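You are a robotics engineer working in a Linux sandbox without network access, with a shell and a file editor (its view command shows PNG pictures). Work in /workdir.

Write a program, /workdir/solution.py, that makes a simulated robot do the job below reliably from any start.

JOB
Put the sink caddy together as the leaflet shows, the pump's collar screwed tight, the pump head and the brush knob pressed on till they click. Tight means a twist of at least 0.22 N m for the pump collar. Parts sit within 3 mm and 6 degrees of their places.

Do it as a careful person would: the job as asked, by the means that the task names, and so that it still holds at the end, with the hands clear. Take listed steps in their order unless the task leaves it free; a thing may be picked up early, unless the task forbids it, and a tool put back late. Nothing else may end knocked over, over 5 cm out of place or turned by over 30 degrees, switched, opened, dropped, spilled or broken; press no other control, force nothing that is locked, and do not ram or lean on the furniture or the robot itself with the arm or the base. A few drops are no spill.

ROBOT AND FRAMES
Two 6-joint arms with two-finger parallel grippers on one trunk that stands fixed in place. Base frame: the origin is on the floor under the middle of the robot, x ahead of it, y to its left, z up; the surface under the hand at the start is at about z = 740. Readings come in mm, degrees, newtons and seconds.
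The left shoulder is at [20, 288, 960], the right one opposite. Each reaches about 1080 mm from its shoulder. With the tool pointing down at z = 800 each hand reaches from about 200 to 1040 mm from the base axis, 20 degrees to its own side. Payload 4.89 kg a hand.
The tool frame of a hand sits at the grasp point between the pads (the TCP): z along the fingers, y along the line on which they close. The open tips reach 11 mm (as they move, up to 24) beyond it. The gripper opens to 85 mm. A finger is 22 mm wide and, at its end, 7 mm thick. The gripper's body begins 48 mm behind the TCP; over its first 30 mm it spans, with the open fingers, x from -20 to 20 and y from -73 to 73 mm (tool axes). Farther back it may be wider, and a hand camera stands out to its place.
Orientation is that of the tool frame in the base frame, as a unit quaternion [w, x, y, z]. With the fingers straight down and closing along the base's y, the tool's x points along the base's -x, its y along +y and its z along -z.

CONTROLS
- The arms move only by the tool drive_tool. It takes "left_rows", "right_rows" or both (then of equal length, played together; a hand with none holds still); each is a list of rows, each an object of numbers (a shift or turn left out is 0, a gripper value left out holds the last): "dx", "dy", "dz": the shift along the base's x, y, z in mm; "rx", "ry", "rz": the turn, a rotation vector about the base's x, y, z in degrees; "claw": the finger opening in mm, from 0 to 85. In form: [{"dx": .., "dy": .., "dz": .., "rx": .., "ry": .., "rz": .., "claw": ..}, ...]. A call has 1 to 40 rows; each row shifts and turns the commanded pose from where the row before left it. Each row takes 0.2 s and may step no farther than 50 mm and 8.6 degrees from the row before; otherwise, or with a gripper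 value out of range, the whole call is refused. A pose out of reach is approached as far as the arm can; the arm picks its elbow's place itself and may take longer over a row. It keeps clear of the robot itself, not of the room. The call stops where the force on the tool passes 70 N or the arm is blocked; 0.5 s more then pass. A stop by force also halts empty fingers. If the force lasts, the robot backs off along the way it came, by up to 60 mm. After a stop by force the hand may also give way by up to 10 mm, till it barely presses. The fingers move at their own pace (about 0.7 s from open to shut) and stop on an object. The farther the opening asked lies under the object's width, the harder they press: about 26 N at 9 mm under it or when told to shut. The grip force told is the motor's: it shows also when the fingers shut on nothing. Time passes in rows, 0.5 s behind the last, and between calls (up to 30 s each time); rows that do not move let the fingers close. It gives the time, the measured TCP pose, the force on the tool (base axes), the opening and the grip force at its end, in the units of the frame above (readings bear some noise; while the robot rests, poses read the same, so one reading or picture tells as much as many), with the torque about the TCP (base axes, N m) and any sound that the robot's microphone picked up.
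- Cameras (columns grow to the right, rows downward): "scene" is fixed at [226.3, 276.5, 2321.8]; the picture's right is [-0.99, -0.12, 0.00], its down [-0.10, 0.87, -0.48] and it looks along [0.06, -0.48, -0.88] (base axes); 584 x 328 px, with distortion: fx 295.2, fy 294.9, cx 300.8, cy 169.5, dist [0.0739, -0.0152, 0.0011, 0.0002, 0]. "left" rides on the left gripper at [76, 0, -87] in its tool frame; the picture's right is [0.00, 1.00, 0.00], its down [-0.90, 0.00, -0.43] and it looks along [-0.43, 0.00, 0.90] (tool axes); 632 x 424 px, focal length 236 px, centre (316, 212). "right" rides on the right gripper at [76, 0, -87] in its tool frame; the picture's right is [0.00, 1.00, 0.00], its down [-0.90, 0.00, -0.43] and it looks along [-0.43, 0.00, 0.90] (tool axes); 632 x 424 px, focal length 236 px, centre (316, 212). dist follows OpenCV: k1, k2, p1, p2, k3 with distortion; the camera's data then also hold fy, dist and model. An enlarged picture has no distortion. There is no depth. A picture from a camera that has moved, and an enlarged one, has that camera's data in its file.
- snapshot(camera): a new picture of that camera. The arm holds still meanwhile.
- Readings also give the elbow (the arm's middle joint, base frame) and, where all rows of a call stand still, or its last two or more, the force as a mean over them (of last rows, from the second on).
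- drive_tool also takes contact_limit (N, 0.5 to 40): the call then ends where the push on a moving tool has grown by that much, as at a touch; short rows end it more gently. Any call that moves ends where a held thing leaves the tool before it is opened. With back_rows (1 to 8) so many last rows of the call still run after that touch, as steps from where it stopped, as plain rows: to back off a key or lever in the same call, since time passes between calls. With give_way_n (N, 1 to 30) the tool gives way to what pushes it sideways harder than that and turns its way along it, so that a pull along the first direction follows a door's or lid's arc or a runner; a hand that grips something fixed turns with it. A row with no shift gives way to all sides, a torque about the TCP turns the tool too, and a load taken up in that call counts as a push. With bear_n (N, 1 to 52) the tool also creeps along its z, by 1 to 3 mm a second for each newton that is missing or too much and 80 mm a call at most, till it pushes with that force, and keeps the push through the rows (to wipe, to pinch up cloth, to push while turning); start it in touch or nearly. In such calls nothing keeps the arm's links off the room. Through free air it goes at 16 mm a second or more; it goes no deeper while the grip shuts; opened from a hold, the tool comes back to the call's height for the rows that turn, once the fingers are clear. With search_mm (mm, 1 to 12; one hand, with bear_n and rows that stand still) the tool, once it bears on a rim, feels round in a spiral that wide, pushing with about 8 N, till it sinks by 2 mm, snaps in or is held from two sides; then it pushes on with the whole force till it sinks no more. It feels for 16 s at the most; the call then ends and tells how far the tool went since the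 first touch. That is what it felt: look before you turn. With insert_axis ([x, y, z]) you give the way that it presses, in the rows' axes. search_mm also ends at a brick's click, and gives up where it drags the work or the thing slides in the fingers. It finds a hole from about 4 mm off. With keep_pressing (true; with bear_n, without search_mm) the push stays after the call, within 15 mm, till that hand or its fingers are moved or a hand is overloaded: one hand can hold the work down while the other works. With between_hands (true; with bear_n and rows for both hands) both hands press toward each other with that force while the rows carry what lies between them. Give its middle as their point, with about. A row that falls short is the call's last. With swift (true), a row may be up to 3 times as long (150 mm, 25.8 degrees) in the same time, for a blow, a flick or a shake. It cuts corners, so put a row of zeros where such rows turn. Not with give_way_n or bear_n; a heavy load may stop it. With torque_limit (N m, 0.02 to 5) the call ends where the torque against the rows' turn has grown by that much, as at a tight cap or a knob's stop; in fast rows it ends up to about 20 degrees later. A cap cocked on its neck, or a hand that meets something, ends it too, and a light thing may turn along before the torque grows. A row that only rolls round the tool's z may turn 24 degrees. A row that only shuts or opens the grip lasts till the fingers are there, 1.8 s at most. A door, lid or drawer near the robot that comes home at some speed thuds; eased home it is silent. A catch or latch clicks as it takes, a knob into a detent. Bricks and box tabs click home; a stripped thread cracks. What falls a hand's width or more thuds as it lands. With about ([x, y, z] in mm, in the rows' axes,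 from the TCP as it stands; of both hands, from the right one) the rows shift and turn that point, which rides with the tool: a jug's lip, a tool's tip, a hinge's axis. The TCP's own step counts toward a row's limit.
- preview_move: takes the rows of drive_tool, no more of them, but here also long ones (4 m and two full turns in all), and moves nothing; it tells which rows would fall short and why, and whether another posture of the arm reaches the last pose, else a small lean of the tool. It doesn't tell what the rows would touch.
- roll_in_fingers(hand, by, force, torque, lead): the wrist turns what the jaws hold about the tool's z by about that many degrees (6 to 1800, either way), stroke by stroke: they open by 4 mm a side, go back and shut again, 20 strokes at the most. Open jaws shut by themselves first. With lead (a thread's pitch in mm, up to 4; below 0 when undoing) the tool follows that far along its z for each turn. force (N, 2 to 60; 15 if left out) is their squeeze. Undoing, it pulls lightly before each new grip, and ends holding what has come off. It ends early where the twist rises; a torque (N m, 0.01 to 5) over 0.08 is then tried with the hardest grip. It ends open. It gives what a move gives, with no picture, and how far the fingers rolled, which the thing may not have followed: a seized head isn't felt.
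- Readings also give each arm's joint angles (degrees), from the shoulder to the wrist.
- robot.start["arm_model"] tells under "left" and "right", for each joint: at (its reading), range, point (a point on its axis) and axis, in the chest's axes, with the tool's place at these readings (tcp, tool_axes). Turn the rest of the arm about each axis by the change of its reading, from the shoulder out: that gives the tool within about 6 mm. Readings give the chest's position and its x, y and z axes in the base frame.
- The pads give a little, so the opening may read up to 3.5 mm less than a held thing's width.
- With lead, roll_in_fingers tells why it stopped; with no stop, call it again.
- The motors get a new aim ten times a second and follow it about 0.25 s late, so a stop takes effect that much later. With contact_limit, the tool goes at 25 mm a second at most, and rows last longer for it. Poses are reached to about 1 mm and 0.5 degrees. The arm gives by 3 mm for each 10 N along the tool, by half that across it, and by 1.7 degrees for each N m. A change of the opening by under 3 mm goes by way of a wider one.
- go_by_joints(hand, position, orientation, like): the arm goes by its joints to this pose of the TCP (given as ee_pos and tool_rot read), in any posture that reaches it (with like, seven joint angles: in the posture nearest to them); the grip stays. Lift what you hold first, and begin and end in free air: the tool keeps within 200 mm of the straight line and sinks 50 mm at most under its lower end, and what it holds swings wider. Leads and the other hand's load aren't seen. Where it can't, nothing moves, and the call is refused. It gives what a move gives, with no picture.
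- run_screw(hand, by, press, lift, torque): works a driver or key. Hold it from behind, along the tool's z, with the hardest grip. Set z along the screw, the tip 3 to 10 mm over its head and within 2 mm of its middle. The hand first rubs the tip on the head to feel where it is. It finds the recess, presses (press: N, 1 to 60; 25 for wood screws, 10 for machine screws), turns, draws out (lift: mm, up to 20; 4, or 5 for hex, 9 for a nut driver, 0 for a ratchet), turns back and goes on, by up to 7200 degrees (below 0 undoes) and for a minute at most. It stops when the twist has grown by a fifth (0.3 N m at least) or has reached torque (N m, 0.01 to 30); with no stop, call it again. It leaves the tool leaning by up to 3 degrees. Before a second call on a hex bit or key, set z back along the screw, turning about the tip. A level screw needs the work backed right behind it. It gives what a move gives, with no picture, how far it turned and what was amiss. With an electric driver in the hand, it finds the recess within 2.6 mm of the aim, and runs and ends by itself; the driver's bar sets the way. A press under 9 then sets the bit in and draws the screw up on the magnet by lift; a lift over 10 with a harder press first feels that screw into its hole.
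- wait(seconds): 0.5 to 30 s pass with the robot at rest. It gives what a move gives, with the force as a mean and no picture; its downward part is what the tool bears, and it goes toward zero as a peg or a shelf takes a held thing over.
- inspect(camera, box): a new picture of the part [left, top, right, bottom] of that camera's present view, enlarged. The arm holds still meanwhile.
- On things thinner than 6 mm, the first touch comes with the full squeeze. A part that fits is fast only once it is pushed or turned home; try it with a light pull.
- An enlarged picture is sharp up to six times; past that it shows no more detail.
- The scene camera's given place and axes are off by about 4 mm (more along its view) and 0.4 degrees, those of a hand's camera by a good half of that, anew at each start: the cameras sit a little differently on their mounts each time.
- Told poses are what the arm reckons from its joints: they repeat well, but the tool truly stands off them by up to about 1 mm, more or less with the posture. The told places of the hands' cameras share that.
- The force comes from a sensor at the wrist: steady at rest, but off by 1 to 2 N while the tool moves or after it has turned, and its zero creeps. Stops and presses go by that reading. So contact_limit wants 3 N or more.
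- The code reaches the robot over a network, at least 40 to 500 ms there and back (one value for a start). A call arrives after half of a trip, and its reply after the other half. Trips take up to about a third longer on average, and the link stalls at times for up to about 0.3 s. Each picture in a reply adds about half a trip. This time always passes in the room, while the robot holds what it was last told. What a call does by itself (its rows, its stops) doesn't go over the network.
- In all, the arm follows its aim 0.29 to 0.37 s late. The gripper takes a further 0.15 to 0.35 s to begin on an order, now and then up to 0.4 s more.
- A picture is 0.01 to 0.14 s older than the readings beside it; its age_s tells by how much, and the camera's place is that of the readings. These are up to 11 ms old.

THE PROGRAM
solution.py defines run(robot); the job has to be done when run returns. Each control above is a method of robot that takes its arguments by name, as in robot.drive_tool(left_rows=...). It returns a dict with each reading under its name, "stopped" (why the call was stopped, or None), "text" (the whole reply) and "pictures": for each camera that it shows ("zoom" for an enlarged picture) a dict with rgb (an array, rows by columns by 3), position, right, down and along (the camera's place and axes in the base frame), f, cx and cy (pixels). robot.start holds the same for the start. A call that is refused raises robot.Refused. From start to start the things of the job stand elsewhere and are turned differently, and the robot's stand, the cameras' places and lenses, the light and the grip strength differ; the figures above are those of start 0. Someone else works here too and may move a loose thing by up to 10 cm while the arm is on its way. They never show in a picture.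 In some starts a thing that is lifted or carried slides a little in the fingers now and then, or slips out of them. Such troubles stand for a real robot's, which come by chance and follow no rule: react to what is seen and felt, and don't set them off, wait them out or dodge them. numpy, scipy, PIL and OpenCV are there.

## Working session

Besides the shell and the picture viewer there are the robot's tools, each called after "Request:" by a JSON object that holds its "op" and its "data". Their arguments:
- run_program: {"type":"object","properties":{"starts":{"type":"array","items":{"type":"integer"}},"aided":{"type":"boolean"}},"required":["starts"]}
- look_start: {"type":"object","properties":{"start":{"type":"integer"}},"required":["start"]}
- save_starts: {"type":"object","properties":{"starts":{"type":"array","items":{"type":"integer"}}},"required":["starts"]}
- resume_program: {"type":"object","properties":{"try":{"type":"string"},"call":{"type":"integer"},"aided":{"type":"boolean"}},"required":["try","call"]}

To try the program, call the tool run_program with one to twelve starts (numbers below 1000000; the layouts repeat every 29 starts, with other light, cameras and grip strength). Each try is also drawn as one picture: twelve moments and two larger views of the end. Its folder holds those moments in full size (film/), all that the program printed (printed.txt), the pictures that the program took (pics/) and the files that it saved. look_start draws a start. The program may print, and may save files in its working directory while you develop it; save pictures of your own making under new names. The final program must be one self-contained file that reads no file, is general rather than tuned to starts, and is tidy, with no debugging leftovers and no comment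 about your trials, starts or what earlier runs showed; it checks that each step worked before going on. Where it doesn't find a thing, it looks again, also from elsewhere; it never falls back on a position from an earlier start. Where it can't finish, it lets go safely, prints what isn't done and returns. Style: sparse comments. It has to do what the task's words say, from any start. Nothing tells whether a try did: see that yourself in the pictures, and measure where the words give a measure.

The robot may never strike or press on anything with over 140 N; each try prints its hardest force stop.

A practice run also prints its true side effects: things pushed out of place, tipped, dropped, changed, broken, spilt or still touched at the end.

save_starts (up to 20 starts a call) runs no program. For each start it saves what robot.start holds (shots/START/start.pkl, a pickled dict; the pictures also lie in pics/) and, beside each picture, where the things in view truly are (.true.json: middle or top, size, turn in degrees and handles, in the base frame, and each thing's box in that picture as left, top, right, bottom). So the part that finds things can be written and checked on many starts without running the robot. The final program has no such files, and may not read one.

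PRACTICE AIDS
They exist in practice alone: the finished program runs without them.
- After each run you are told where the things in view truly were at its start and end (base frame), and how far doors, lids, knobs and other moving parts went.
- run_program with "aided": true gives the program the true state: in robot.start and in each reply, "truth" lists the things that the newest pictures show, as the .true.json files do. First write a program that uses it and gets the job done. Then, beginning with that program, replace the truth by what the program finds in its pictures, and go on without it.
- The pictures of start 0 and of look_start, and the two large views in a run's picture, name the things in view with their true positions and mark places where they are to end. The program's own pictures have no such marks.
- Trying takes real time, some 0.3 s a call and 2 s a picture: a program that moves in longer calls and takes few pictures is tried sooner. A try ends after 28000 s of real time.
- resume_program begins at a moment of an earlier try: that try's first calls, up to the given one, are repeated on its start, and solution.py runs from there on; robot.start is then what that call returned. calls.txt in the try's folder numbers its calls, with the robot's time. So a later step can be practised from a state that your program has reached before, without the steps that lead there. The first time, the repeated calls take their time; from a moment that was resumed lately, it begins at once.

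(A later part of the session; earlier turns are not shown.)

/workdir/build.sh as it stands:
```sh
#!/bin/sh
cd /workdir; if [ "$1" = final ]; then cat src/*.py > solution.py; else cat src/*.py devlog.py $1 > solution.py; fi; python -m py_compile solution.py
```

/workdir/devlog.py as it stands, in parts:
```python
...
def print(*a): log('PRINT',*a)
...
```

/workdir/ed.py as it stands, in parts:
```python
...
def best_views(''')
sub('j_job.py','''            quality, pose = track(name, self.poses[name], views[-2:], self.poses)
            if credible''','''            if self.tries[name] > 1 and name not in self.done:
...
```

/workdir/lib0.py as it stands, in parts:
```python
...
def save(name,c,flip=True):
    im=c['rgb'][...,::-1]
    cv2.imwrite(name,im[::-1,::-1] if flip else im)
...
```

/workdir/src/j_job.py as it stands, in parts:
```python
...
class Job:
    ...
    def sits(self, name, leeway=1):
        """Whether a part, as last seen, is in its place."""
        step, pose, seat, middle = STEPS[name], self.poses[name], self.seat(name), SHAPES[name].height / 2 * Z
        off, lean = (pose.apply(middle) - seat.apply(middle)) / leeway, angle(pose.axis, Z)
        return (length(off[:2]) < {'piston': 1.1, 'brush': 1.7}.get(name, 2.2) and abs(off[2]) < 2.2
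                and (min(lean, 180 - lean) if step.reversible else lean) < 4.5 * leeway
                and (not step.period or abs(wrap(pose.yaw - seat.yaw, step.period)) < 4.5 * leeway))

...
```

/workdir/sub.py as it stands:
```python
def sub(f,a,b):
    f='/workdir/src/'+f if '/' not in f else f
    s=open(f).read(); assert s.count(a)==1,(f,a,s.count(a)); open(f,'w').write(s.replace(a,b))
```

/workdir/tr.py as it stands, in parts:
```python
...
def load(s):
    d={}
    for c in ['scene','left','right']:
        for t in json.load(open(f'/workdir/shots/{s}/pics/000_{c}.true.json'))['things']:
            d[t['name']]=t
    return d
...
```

View /workdir/view/cup374.png

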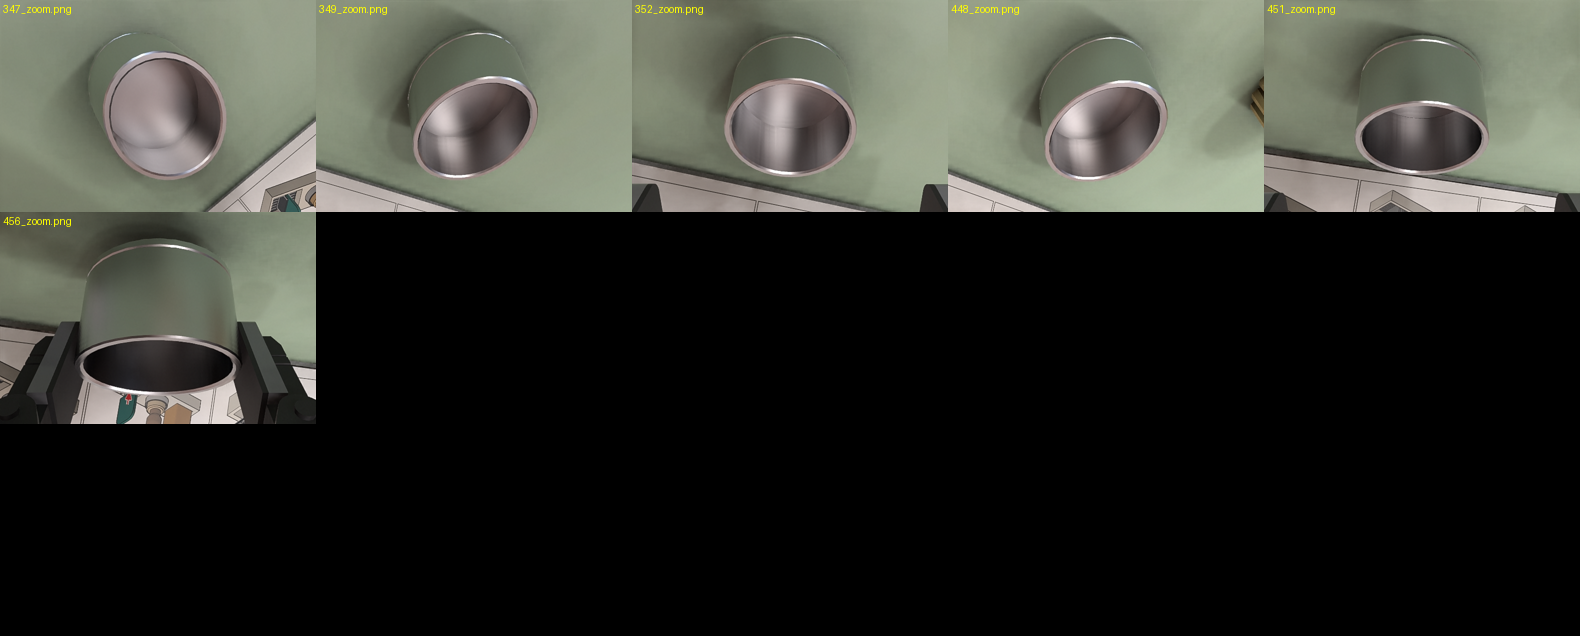

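```bash
cd /workdir && python - <<'E'
from sub import sub
sub('j_job.py',"{'piston': 1.1, 'brush': 1.7}","{'piston': 1.1, 'brush': 1.7, 'knob': 1.6}")
E
./build.sh final && cp solution.py final_061.py && diff final_060.py final_061.py; awk 'length>120' src/*.py
```

```text
1701c1701
<         return (length(off[:2]) < {'piston': 1.1, 'brush': 1.7}.get(name, 2.2) and abs(off[2]) < 2.2
---
>         return (length(off[:2]) < {'piston': 1.1, 'brush': 1.7, 'knob': 1.6}.get(name, 2.2) and abs(off[2]) < 2.2
```

Request:
{"op": "run_program", "data": {"starts": [376,377,378,379,380,381,382,383,384,385]}}

```text
start 376: the program ran to its end; ended at 1214 s after 512 calls; force stops 0; side effects: none; picture: runs/061_start376/film.png
truly, at the start (base frame, mm): sink caddy middle [710.0, 72.0, 756.0], turned -130.0 degrees; drain grid middle [535.0, -73.0, 756.0], turned 5.0 degrees; sponge fin middle [873.0, 214.0, 799.0], turned -144.0 degrees; brush cup middle [629.0, -189.0, 758.0], turned -131.0 degrees; brush head middle [762.0, -63.0, 769.0], turned 0.0 degrees; soap bottle middle [1010.0, 275.0, 794.0], turned -93.0 degrees; neck seal middle [590.0, 77.0, 744.0], turned -9.0 degrees; pump barrel middle [914.0, 160.0, 814.0], turned -144.0 degrees; pump spring middle [854.0, 82.0, 757.0], turned 73.0 degrees; brush knob middle [824.0, -14.0, 763.0], turned -157.0 degrees; pump collar middle [902.0, 405.0, 754.0], turned -122.0 degrees; pump head middle [815.0, 271.0, 751.0], turned -103.0 degrees; leaflet middle [1005.0, -133.0, 873.0], turned -125.0 degrees
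truly, at the end (base frame, mm): sink caddy middle [710.0, 72.0, 756.0], turned -130.0 degrees; drain grid middle [663.0, 16.0, 767.0], turned 50.0 degrees; sponge fin middle [663.0, 16.0, 791.0], turned -130.0 degrees; brush cup middle [719.0, 81.0, 769.0], turned -117.0 degrees; brush head middle [718.0, 81.0, 784.0], turned 79.0 degrees; soap bottle middle [763.0, 136.0, 805.0], turned -131.0 degrees; neck seal middle [763.0, 136.0, 863.0], turned -12.0 degrees; pump barrel middle [763.0, 136.0, 819.0], turned -147.0 degrees; pump piston middle [763.0, 136.0, 881.0], turned 1.0 degrees; brush knob middle [718.0, 81.0, 824.0], turned -157.0 degrees; pump collar middle [763.0, 136.0, 859.0], turned 172.0 degrees; pump head middle [752.0, 145.0, 906.0], turned -130.0 degrees
done

start 377: the program ran to its end; ended at 1139 s after 478 calls; force stops 0; side effects: none; picture: runs/061_start377/film.png
truly, at the start (base frame, mm): sink caddy middle [678.0, -229.0, 756.0], turned -104.0 degrees; drain grid middle [834.0, -409.0, 756.0], turned -70.0 degrees; sponge fin middle [817.0, 21.0, 799.0], turned -81.0 degrees; brush cup middle [875.0, -81.0, 758.0], turned -35.0 degrees; brush head middle [667.0, -421.0, 769.0], turned 61.0 degrees; soap bottle middle [655.0, -28.0, 794.0], turned 28.0 degrees; neck seal middle [953.0, 32.0, 744.0], turned -110.0 degrees; pump barrel middle [884.0, 32.0, 814.0], turned -81.0 degrees; pump spring middle [640.0, 125.0, 757.0], turned -82.0 degrees; pump piston middle [877.0, 175.0, 765.0], turned -44.0 degrees; brush knob middle [923.0, -238.0, 763.0], turned 117.0 degrees; pump collar middle [693.0, 105.0, 754.0], turned -39.0 degrees; pump head middle [784.0, -232.0, 751.0], turned 176.0 degrees; cracked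 seal middle [700.0, 370.0, 745.0], turned -90.0 degrees; parts rack middle [850.0, 52.0, 770.0], turned -81.0 degrees; new seal middle [700.0, 460.0, 745.0], turned -90.0 degrees
truly, at the end (base frame, mm): sink caddy middle [678.0, -229.0, 756.0], turned -104.0 degrees; drain grid middle [662.0, -300.0, 767.0], turned -104.0 degrees; sponge fin middle [662.0, -300.0, 791.0], turned -104.0 degrees; brush cup middle [681.0, -217.0, 769.0], turned -5.0 degrees; brush head middle [681.0, -217.0, 784.0], turned 12.0 degrees; soap bottle middle [698.0, -148.0, 805.0], turned -15.0 degrees; neck seal middle [698.0, -148.0, 863.0], turned -67.0 degrees; pump barrel middle [698.0, -148.0, 819.0], turned -100.0 degrees; pump spring middle [697.0, -149.0, 839.0], turned -125.0 degrees; pump piston middle [697.0, -148.0, 881.0], turned -63.0 degrees; brush knob middle [681.0, -217.0, 824.0], turned 162.0 degrees; pump collar middle [698.0, -148.0, 859.0], turned -95.0 degrees; pump head middle [684.0, -145.0, 906.0], turned -104.0 degrees; new seal middle [700.0, 460.0, 745.0], turned -90.0 degrees; cracked seal middle [700.0, 370.0, 745.0], turned -90.0 degrees
done

start 378: the program ran to its end; ended at 1174 s after 517 calls; force stops 0; side effects: none; picture: runs/061_start378/film.png
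truly, at the start (base frame, mm): sink caddy middle [763.0, -46.0, 756.0], turned -91.0 degrees; drain grid middle [822.0, -281.0, 756.0], turned -56.0 degrees; sponge fin middle [893.0, 118.0, 799.0], turned -84.0 degrees; brush cup middle [692.0, -244.0, 758.0], turned -110.0 degrees; brush head middle [661.0, 7.0, 769.0], turned -82.0 degrees; soap bottle middle [875.0, 31.0, 794.0], turned 158.0 degrees; neck seal middle [902.0, 276.0, 744.0], turned 42.0 degrees; pump barrel middle [960.0, 125.0, 814.0], turned -84.0 degrees; pump spring middle [765.0, 132.0, 757.0], turned -141.0 degrees; pump piston middle [963.0, 29.0, 765.0], turned 131.0 degrees; brush knob middle [911.0, -159.0, 763.0], turned -58.0 degrees; pump collar middle [845.0, 325.0, 754.0], turned -84.0 degrees; pump head middle [771.0, 238.0, 751.0], turned -2.0 degrees; cracked seal middle [700.0, 470.0, 745.0], turned -90.0 degrees; new seal middle [700.0, 560.0, 745.0], turned -90.0 degrees; scrap tray middle [860.0, 500.0, 752.0], turned -90.0 degrees
truly, at the end (base frame, mm): sink caddy middle [763.0, -46.0, 756.0], turned -91.0 degrees; drain grid middle [761.0, -119.0, 767.0], turned -91.0 degrees; sponge fin middle [761.0, -119.0, 791.0], turned -91.0 degrees; brush cup middle [764.0, -34.0, 769.0], turned -49.0 degrees; brush head middle [763.0, -34.0, 784.0], turned -96.0 degrees; soap bottle middle [765.0, 37.0, 805.0], turned 177.0 degrees; neck seal middle [764.0, 37.0, 863.0], turned 22.0 degrees; pump spring middle [763.0, 38.0, 839.0], turned -136.0 degrees; pump piston middle [764.0, 37.0, 881.0], turned 131.0 degrees; brush knob middle [763.0, -34.0, 824.0], turned -151.0 degrees; pump collar middle [765.0, 37.0, 859.0], turned -126.0 degrees; pump head middle [751.0,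 38.0, 906.0], turned -92.0 degrees; cracked seal middle [700.0, 470.0, 745.0], turned -90.0 degrees
knob: the knob has moved
done

start 379: the program ran to its end; ended at 1532 s after 646 calls; force stops 0; side effects: none; picture: runs/061_start379/film.png
truly, at the start (base frame, mm): sink caddy middle [780.0, -40.0, 756.0], turned -90.0 degrees; drain grid middle [843.0, -327.0, 756.0], turned 165.0 degrees; sponge fin middle [901.0, 94.0, 799.0], turned -74.0 degrees; brush cup middle [788.0, -229.0, 758.0], turned -175.0 degrees; brush head middle [952.0, -316.0, 769.0], turned 53.0 degrees; soap bottle middle [728.0, 264.0, 794.0], turned -75.0 degrees; neck seal middle [816.0, 179.0, 744.0], turned 22.0 degrees; pump barrel middle [908.0, 145.0, 772.0], turned 113.0 degrees; pump spring middle [687.0, -59.0, 757.0], turned -37.0 degrees; pump piston middle [751.0, 116.0, 765.0], turned 10.0 degrees; brush knob middle [881.0, -122.0, 763.0], turned 39.0 degrees; pump collar middle [653.0, 5.0, 754.0], turned -82.0 degrees; pump head middle [641.0, -180.0, 751.0], turned -107.0 degrees; cracked seal middle [700.0, 470.0, 745.0], turned -90.0 degrees
truly, at the end (base frame, mm): sink caddy middle [780.0, -40.0, 756.0], turned -90.0 degrees; drain grid middle [779.0, -114.0, 767.0], turned 90.0 degrees; sponge fin middle [779.0, -114.0, 791.0], turned -90.0 degrees; brush cup middle [779.0, -28.0, 769.0], turned -113.0 degrees; brush head middle [779.0, -29.0, 784.0], turned 113.0 degrees; soap bottle middle [780.0, 43.0, 805.0], turned -91.0 degrees; neck seal middle [780.0, 42.0, 863.0], turned 17.0 degrees; pump barrel middle [780.0, 43.0, 819.0], turned 106.0 degrees; pump spring middle [779.0, 42.0, 839.0], turned -64.0 degrees; pump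 piston middle [779.0, 43.0, 881.0], turned 35.0 degrees; brush knob middle [779.0, -29.0, 824.0], turned 85.0 degrees; pump collar middle [780.0, 43.0, 859.0], turned -146.0 degrees; pump head middle [766.0, 43.0, 906.0], turned -90.0 degrees; cracked seal middle [700.0, 470.0, 745.0], turned -90.0 degrees
collar: the collar slipped
done

start 380: the program ran to its end; ended at 1135 s after 485 calls; force stops 0; side effects: none; picture: runs/061_start380/film.png
truly, at the start (base frame, mm): sink caddy middle [742.0, -136.0, 756.0], turned -86.0 degrees; drain grid middle [690.0, -323.0, 756.0], turned 108.0 degrees; sponge fin middle [871.0, 43.0, 799.0], turned -93.0 degrees; brush cup middle [912.0, -229.0, 758.0], turned 149.0 degrees; brush head middle [928.0, -312.0, 769.0], turned -70.0 degrees; soap bottle middle [939.0, -91.0, 794.0], turned -57.0 degrees; neck seal middle [632.0, -40.0, 744.0], turned 3.0 degrees; pump barrel middle [949.0, 105.0, 772.0], turned 52.0 degrees; pump spring middle [791.0, 163.0, 757.0], turned 11.0 degrees; pump piston middle [820.0, 118.0, 765.0], turned -26.0 degrees; brush knob middle [920.0, -394.0, 763.0], turned -1.0 degrees; pump collar middle [672.0, 199.0, 754.0], turned 61.0 degrees; pump head middle [771.0, 259.0, 751.0], turned 0.0 degrees; cracked seal middle [700.0, 370.0, 745.0], turned -90.0 degrees; new seal middle [700.0, 460.0, 745.0], turned -90.0 degrees; scrap tray middle [860.0, 400.0, 752.0], turned -90.0 degrees
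truly, at the end (base frame, mm): sink caddy middle [742.0, -136.0, 756.0], turned -86.0 degrees; drain grid middle [747.0, -207.0, 767.0], turned 94.0 degrees; sponge fin middle [747.0, -208.0, 791.0], turned -86.0 degrees; brush cup middle [741.0, -123.0, 769.0], turned -135.0 degrees; brush head middle [740.0, -124.0, 784.0], turned -11.0 degrees; soap bottle middle [735.0, -53.0, 805.0], turned -87.0 degrees; neck seal middle [735.0, -53.0, 863.0], turned 0.0 degrees; pump spring middle [734.0, -53.0, 839.0], turned -24.0 degrees; pump piston middle [735.0, -53.0, 881.0], turned -45.0 degrees; brush knob middle [740.0, -124.0, 824.0], turned 59.0 degrees; pump collar middle [735.0, -53.0, 859.0], turned 32.0 degrees; pump head middle [721.0, -54.0, 907.0], turned -85.0 degrees; new seal middle [700.0, 460.0, 745.0], turned -90.0 degrees; cracked seal middle [700.0, 370.0, 745.0], turned -90.0 degrees
done

start 381: the program ran to its end; ended at 1344 s after 550 calls; force stops 0; side effects: none; picture: runs/061_start381/film.png
truly, at the start (base frame, mm): sink caddy middle [717.0, 27.0, 756.0], turned 175.0 degrees; drain grid middle [676.0, -140.0, 756.0], turned -25.0 degrees; sponge fin middle [786.0, 277.0, 799.0], turned -95.0 degrees; brush cup middle [716.0, 167.0, 758.0], turned 170.0 degrees; brush head middle [942.0, -31.0, 769.0], turned -71.0 degrees; soap bottle middle [711.0, 433.0, 794.0], turned -71.0 degrees; neck seal middle [877.0, -18.0, 744.0], turned -66.0 degrees; pump barrel middle [831.0, 335.0, 772.0], turned -115.0 degrees; pump spring middle [950.0, 197.0, 757.0], turned -137.0 degrees; pump piston middle [658.0, 265.0, 765.0], turned 78.0 degrees; brush knob middle [915.0, -108.0, 763.0], turned -98.0 degrees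; pump collar middle [792.0, 183.0, 754.0], turned 3.0 degrees; pump head middle [616.0, 368.0, 751.0], turned -97.0 degrees; cracked seal middle [700.0, 570.0, 745.0], turned -90.0 degrees
truly, at the end (base frame, mm): sink caddy middle [717.0, 27.0, 756.0], turned 175.0 degrees; drain grid middle [644.0, 33.0, 767.0], turned -5.0 degrees; sponge fin middle [644.0, 32.0, 791.0], turned 175.0 degrees; brush cup middle [729.0, 26.0, 769.0], turned 170.0 degrees; brush head middle [728.0, 25.0, 784.0], turned -71.0 degrees; soap bottle middle [800.0, 19.0, 805.0], turned -97.0 degrees; neck seal middle [800.0, 19.0, 863.0], turned -68.0 degrees; pump barrel middle [800.0, 19.0, 819.0], turned -4.0 degrees; pump spring middle [799.0, 19.0, 839.0], turned 119.0 degrees; pump piston middle [800.0, 20.0, 881.0], turned 60.0 degrees; brush knob middle [728.0, 25.0, 824.0], turned -84.0 degrees; pump collar middle [800.0, 19.0, 859.0], turned 49.0 degrees; pump head middle [802.0, 34.0, 906.0], turned 175.0 degrees
spring: the spring slipped
done

start 382: the program ran to its end; ended at 1096 s after 467 calls; force stops 0; side effects: none; picture: runs/061_start382/film.png
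truly, at the start (base frame, mm): sink caddy middle [828.0, -124.0, 756.0], turned -26.0 degrees; drain grid middle [634.0, -312.0, 756.0], turned -70.0 degrees; sponge fin middle [743.0, 101.0, 799.0], turned -126.0 degrees; brush cup middle [901.0, -290.0, 758.0], turned 85.0 degrees; brush head middle [648.0, -175.0, 769.0], turned -91.0 degrees; soap bottle middle [636.0, 277.0, 794.0], turned 92.0 degrees; neck seal middle [715.0, 277.0, 744.0], turned 121.0 degrees; pump barrel middle [799.0, 61.0, 814.0], turned -126.0 degrees; pump spring middle [705.0, 216.0, 757.0], turned -70.0 degrees; pump piston middle [737.0, 218.0, 765.0], turned 121.0 degrees; brush knob middle [755.0, -256.0, 763.0], turned -57.0 degrees; pump collar middle [733.0, 401.0, 754.0], turned -30.0 degrees; pump head middle [662.0, 4.0, 751.0], turned 98.0 degrees; cracked seal middle [700.0, 470.0, 745.0], turned -90.0 degrees; parts rack middle [789.0, 99.0, 770.0], turned -126.0 degrees; new seal middle [700.0, 560.0, 745.0], turned -90.0 degrees
truly, at the end (base frame, mm): sink caddy middle [828.0, -124.0, 756.0], turned -26.0 degrees; drain grid middle [894.0, -155.0, 767.0], turned -26.0 degrees; sponge fin middle [895.0, -154.0, 791.0], turned -26.0 degrees; brush cup middle [817.0, -118.0, 769.0], turned 24.0 degrees; brush head middle [817.0, -119.0, 784.0], turned -163.0 degrees; soap bottle middle [753.0, -87.0, 805.0], turned 63.0 degrees; neck seal middle [753.0, -87.0, 863.0], turned 104.0 degrees; pump barrel middle [753.0, -87.0, 819.0], turned -145.0 degrees; pump spring middle [752.0, -87.0, 839.0], turned -130.0 degrees; pump piston middle [753.0, -88.0, 881.0], turned 80.0 degrees; brush knob middle [817.0, -119.0, 824.0], turned -118.0 degrees; pump collar middle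 [753.0, -87.0, 859.0], turned -102.0 degrees; pump head middle [747.0, -101.0, 906.0], turned -25.0 degrees; cracked seal middle [700.0, 470.0, 745.0], turned -90.0 degrees
done

start 383: the program ran to its end; ended at 1176 s after 467 calls; force stops 0; side effects: none; picture: runs/061_start383/film.png
truly, at the start (base frame, mm): sink caddy middle [800.0, -29.0, 756.0], turned -136.0 degrees; drain grid middle [838.0, -157.0, 756.0], turned -29.0 degrees; sponge fin middle [1000.0, 97.0, 799.0], turned -136.0 degrees; brush cup middle [734.0, -210.0, 758.0], turned 152.0 degrees; brush head middle [627.0, -19.0, 769.0], turned -41.0 degrees; soap bottle middle [969.0, -45.0, 794.0], turned 42.0 degrees; neck seal middle [777.0, 91.0, 744.0], turned -154.0 degrees; pump barrel middle [1047.0, 48.0, 814.0], turned -136.0 degrees; pump spring middle [945.0, 236.0, 757.0], turned 95.0 degrees; pump piston middle [903.0, -92.0, 765.0], turned -2.0 degrees; brush knob middle [647.0, -119.0, 763.0], turned 120.0 degrees; pump collar middle [792.0, 193.0, 754.0], turned -47.0 degrees; pump head middle [896.0, 177.0, 751.0], turned -39.0 degrees
truly, at the end (base frame, mm): sink caddy middle [800.0, -29.0, 756.0], turned -136.0 degrees; drain grid middle [748.0, -79.0, 767.0], turned -137.0 degrees; sponge fin middle [747.0, -78.0, 791.0], turned -137.0 degrees; brush cup middle [809.0, -20.0, 769.0], turned 166.0 degrees; brush head middle [807.0, -20.0, 784.0], turned -72.0 degrees; soap bottle middle [860.0, 29.0, 805.0], turned 43.0 degrees; neck seal middle [859.0, 29.0, 863.0], turned -157.0 degrees; pump spring middle [859.0, 30.0, 839.0], turned 93.0 degrees; pump piston middle [859.0, 29.0, 881.0], turned -8.0 degrees; brush knob middle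 [807.0, -20.0, 824.0], turned 118.0 degrees; pump collar middle [860.0, 29.0, 859.0], turned -74.0 degrees; pump head middle [850.0, 39.0, 907.0], turned -136.0 degrees
done

start 384: the program ran to its end; ended at 1497 s after 564 calls; force stops 0; side effects: none; picture: runs/061_start384/film.png
truly, at the start (base frame, mm): sink caddy middle [746.0, -19.0, 756.0], turned 3.0 degrees; drain grid middle [828.0, -170.0, 756.0], turned -25.0 degrees; sponge fin middle [821.0, 245.0, 799.0], turned -90.0 degrees; brush cup middle [878.0, 152.0, 758.0], turned 111.0 degrees; brush head middle [923.0, -106.0, 769.0], turned 161.0 degrees; soap bottle middle [813.0, 395.0, 794.0], turned -106.0 degrees; neck seal middle [687.0, 310.0, 744.0], turned -6.0 degrees; pump barrel middle [848.0, 283.0, 772.0], turned 77.0 degrees; pump spring middle [736.0, 262.0, 757.0], turned 88.0 degrees; pump piston middle [664.0, 218.0, 765.0], turned 0.0 degrees; brush knob middle [704.0, 165.0, 763.0], turned -179.0 degrees; pump collar middle [622.0, 352.0, 754.0], turned -18.0 degrees; pump head middle [916.0, -28.0, 751.0], turned 167.0 degrees; cracked seal middle [700.0, 570.0, 745.0], turned -90.0 degrees; parts rack middle [860.0, 270.0, 770.0], turned -90.0 degrees; new seal middle [700.0, 660.0, 745.0], turned -90.0 degrees
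truly, at the end (base frame, mm): sink caddy middle [746.0, -19.0, 756.0], turned 3.0 degrees; drain grid middle [819.0, -15.0, 767.0], turned 3.0 degrees; sponge fin middle [819.0, -14.0, 791.0], turned -177.0 degrees; brush cup middle [735.0, -20.0, 769.0], turned -10.0 degrees; brush head middle [735.0, -19.0, 784.0], turned -79.0 degrees; soap bottle middle [663.0, -23.0, 805.0], turned -89.0 degrees; neck seal middle [663.0, -23.0, 863.0], turned -49.0 degrees; pump barrel middle [663.0, -23.0, 819.0], turned 123.0 degrees; pump spring middle [663.0, -23.0, 839.0], turned 46.0 degrees; pump piston middle [663.0, -24.0, 881.0], turned -34.0 degrees; brush knob middle [735.0, -19.0, 824.0], turned 166.0 degrees; pump collar middle [663.0, -23.0, 859.0], turned -77.0 degrees; pump head middle [664.0, -38.0, 906.0], turned 3.0 degrees
seal: the seal slipped
done

start 385: the program ran to its end; ended at 1219 s after 491 calls; force stops 0; side effects: none; picture: runs/061_start385/film.png
truly, at the start (base frame, mm): sink caddy middle [817.0, -85.0, 756.0], turned -10.0 degrees; drain grid middle [723.0, -365.0, 756.0], turned -33.0 degrees; sponge fin middle [805.0, 143.0, 799.0], turned -92.0 degrees; brush cup middle [629.0, -128.0, 758.0], turned -87.0 degrees; brush head middle [746.0, -250.0, 769.0], turned 156.0 degrees; soap bottle middle [750.0, 325.0, 794.0], turned -127.0 degrees; neck seal middle [832.0, 61.0, 744.0], turned 109.0 degrees; pump barrel middle [867.0, 187.0, 772.0], turned 150.0 degrees; pump spring middle [631.0, 27.0, 757.0], turned -83.0 degrees; pump piston middle [910.0, 77.0, 765.0], turned -11.0 degrees; brush knob middle [680.0, 31.0, 763.0], turned 73.0 degrees; pump collar middle [629.0, 128.0, 754.0], turned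 -37.0 degrees; pump head middle [664.0, -255.0, 751.0], turned -104.0 degrees; parts rack middle [844.0, 166.0, 770.0], turned -92.0 degrees; cracked seal middle [700.0, 420.0, 745.0], turned -90.0 degrees
truly, at the end (base frame, mm): sink caddy middle [817.0, -85.0, 756.0], turned -10.0 degrees; drain grid middle [889.0, -99.0, 767.0], turned -10.0 degrees; sponge fin middle [889.0, -99.0, 791.0], turned -10.0 degrees; brush cup middle [805.0, -82.0, 769.0], turned -147.0 degrees; brush head middle [804.0, -83.0, 784.0], turned 111.0 degrees; soap bottle middle [735.0, -71.0, 805.0], turned -102.0 degrees; neck seal middle [735.0, -71.0, 863.0], turned 101.0 degrees; pump barrel middle [735.0, -71.0, 819.0], turned 33.0 degrees; pump spring middle [734.0, -71.0, 839.0], turned -78.0 degrees; pump piston middle [735.0, -71.0, 881.0], turned -30.0 degrees; brush knob middle [804.0, -83.0, 824.0], turned -2.0 degrees; pump collar middle [735.0, -71.0, 859.0], turned -64.0 degrees; pump head middle [733.0, -84.0, 906.0], turned -10.0 degrees; cracked seal middle [700.0, 420.0, 745.0], turned -90.0 degrees; new seal middle [700.0, 510.0, 745.0], turned -90.0 degrees
done
```

```bash
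cd /workdir && cmp solution.py final_061.py && cmp solution.py runs/061_start385/solution.py && OMP_NUM_THREADS=1 python - <<'E'
import numpy as np,glob,json
from PIL import Image,ImageDraw
N=dict(grid=(73.1,0),fin=(73.1,0),cup=(-12,0),brush=(-12,0),bottle=(-83.1,0),seal=(-83.1,0),spring=(-83.1,0),piston=(-83.1,0),head=(-83.1,-14))
D={376:((710,72,-130),[(663,16),(663,16),(719,81),(718,81),(763,136),(763,136),None,(763,136),(752,145)]),
377:((678,-229,-104),[(662,-300),(662,-300),(681,-217),(681,-217),(698,-148),(698,-148),(697,-149),(697,-148),(684,-145)]),
378:((763,-46,-91),[(761,-119),(761,-119),(764,-34),(763,-34),(765,37),(764,37),(763,38),(764,37),(751,38)]),
379:((780,-40,-90),[(779,-114),(779,-114),(779,-28),(779,-29),(780,43),(780,42),(779,42),(779,43),(766,43)]),
380:((742,-136,-86),[(747,-207),(747,-208),(741,-123),(740,-124),(735,-53),(735,-53),(734,-53),(735,-53),(721,-54)]),
381:((717,27,175),[(644,33),(644,32),(729,26),(728,25),(800,19),(800,19),(799,19),(800,20),(802,34)]),
382:((828,-124,-26),[(894,-155),(895,-154),(817,-118),(817,-119),(753,-87),(753,-87),(752,-87),(753,-88),(747,-101)]),
383:((800,-29,-136),[(748,-79),(747,-78),(809,-20),(807,-20),(860,29),(859,29),(859,30),(859,29),(850,39)]),
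384:((746,-19,3),[(819,-15),(819,-14),(735,-20),(735,-19),(663,-23),(663,-23),(663,-23),(663,-24),(664,-38)]),
385:((817,-85,-10),[(889,-99),(889,-99),(805,-82),(804,-83),(735,-71),(735,-71),(734,-71),(735,-71),(733,-84)])}
for s,((x,y,a),d) in D.items():
    c,n=np.cos(np.radians(a)),np.sin(np.radians(a))
    print(s,' '.join('%s %.1f'%(k,np.hypot(c*(p[0]-x)+n*(p[1]-y)-N[k][0],-n*(p[0]-x)+c*(p[1]-y)-N[k][1])) for k,p in zip(N,d) if p))
sel=[]
for k in (-3,-1):
    for s in D: sel.append(sorted(glob.glob('runs/061_start%d/pics/*.png'%s))[k])
top=[]
for f in sorted(glob.glob('runs/061_start376/pics/*.png')):
    p=np.array(json.load(open(f[:-4]+'.json'))['position'])
    if np.hypot(*(p[:2]-[763,136]))<12: top.append(f)
sel+=top[:5]
W=Image.new('RGB',(5*300,5*200))
for k,f in enumerate(sel):
    im=Image.open(f).convert('RGB').resize((300,200)); ImageDraw.Draw(im).text((3,3),f[14:17]+' '+f.split('/')[-1],fill='yellow'); W.paste(im,(k%5*300,k//5*200))
W.save('view/end061.png')
E
grep -n "#" solution.py | grep -v -- "-----" | cut -c1-150; grep -n "^import\|^from" solution.py
```

```text
376 grid 0.0 fin 0.0 cup 1.3 brush 0.3 bottle 0.5 seal 0.5 piston 0.5 head 0.8
377 grid 1.7 fin 1.7 cup 0.4 brush 0.4 bottle 0.4 seal 0.4 spring 1.3 piston 1.2 head 0.5
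378 grid 0.7 fin 0.7 cup 0.8 brush 0.2 bottle 0.6 seal 0.5 spring 1.7 piston 0.5 head 0.9
379 grid 1.3 fin 1.3 cup 1.0 brush 1.4 bottle 0.1 seal 1.1 spring 1.5 piston 1.0 head 0.1
380 grid 1.9 fin 0.9 cup 1.0 brush 1.2 bottle 1.2 seal 1.2 spring 2.2 piston 1.2 head 1.2
381 grid 0.4 fin 1.4 cup 0.1 brush 1.3 bottle 0.8 seal 0.8 spring 1.1 piston 0.3 head 1.0
382 grid 1.1 fin 2.4 cup 0.8 brush 0.3 bottle 0.7 seal 0.7 spring 1.4 piston 0.5 head 0.9
383 grid 1.0 fin 1.8 cup 0.8 brush 1.8 bottle 0.4 seal 0.8 spring 1.5 piston 0.8 head 0.2
384 grid 0.2 fin 1.2 cup 1.1 brush 1.2 bottle 0.3 seal 0.3 spring 0.3 piston 0.7 head 0.7
385 grid 1.3 fin 1.3 cup 0.9 brush 1.2 bottle 0.5 seal 0.5 spring 1.2 piston 0.5 head 0.4
301:# Where parts sit once they are fast, counted from a part that is then still in sight.
312:# Edges of an open finger, y counted from its pad: the target for calibrating the hand's camera.
358:# Ranges of greenness, warmth and brightness, counted from those of the table.
998:    # The plainer end of a part fits pictures of either end, so it has to fit clearly better.
1103:# Places on a pad that may take a part: offset from its middle, distance from its tip, cost.
1170:            # Let go from below its flange, it would hang on the fingers.
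1324:# Places and leans of the right hand from which the table is surveyed; the left hand's are their mirror images.
1843:            # The head and the knob have play, so they are looked at again after the last grip.
2:from collections import Counter
3:from contextlib import suppress
4:from copy import copy
5:from functools import cached_property, lru_cache
6:from itertools import chain, cycle, product
8:import cv2
9:import numpy as np
10:from scipy import ndimage
11:from scipy.spatial.transform import Rotation
```

View /workdir/view/end061.png

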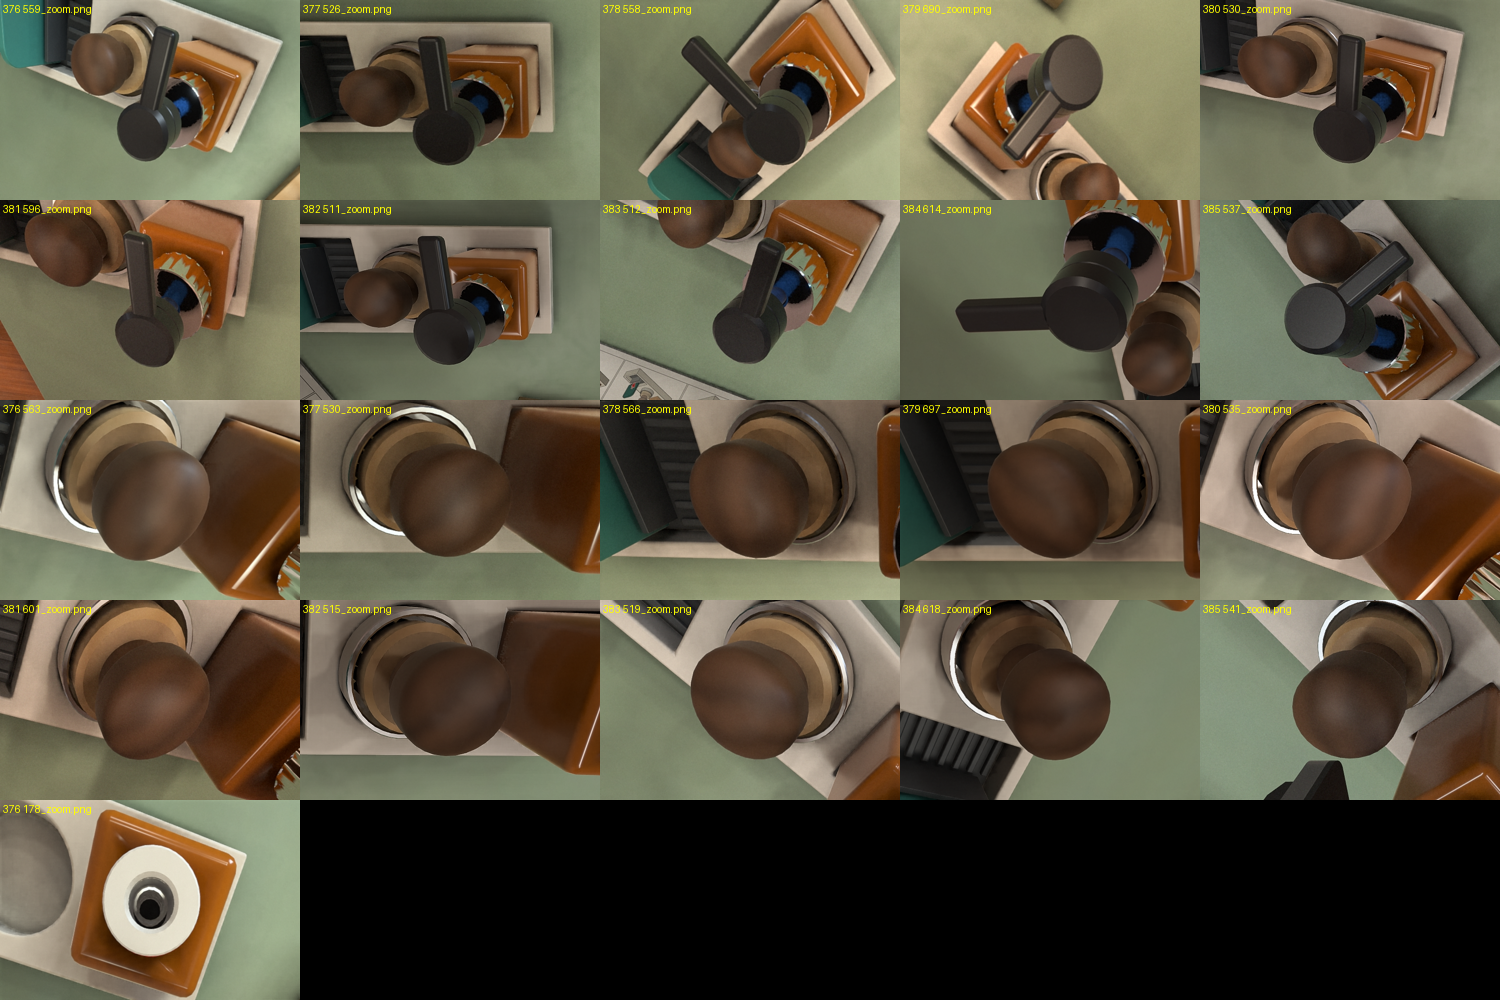

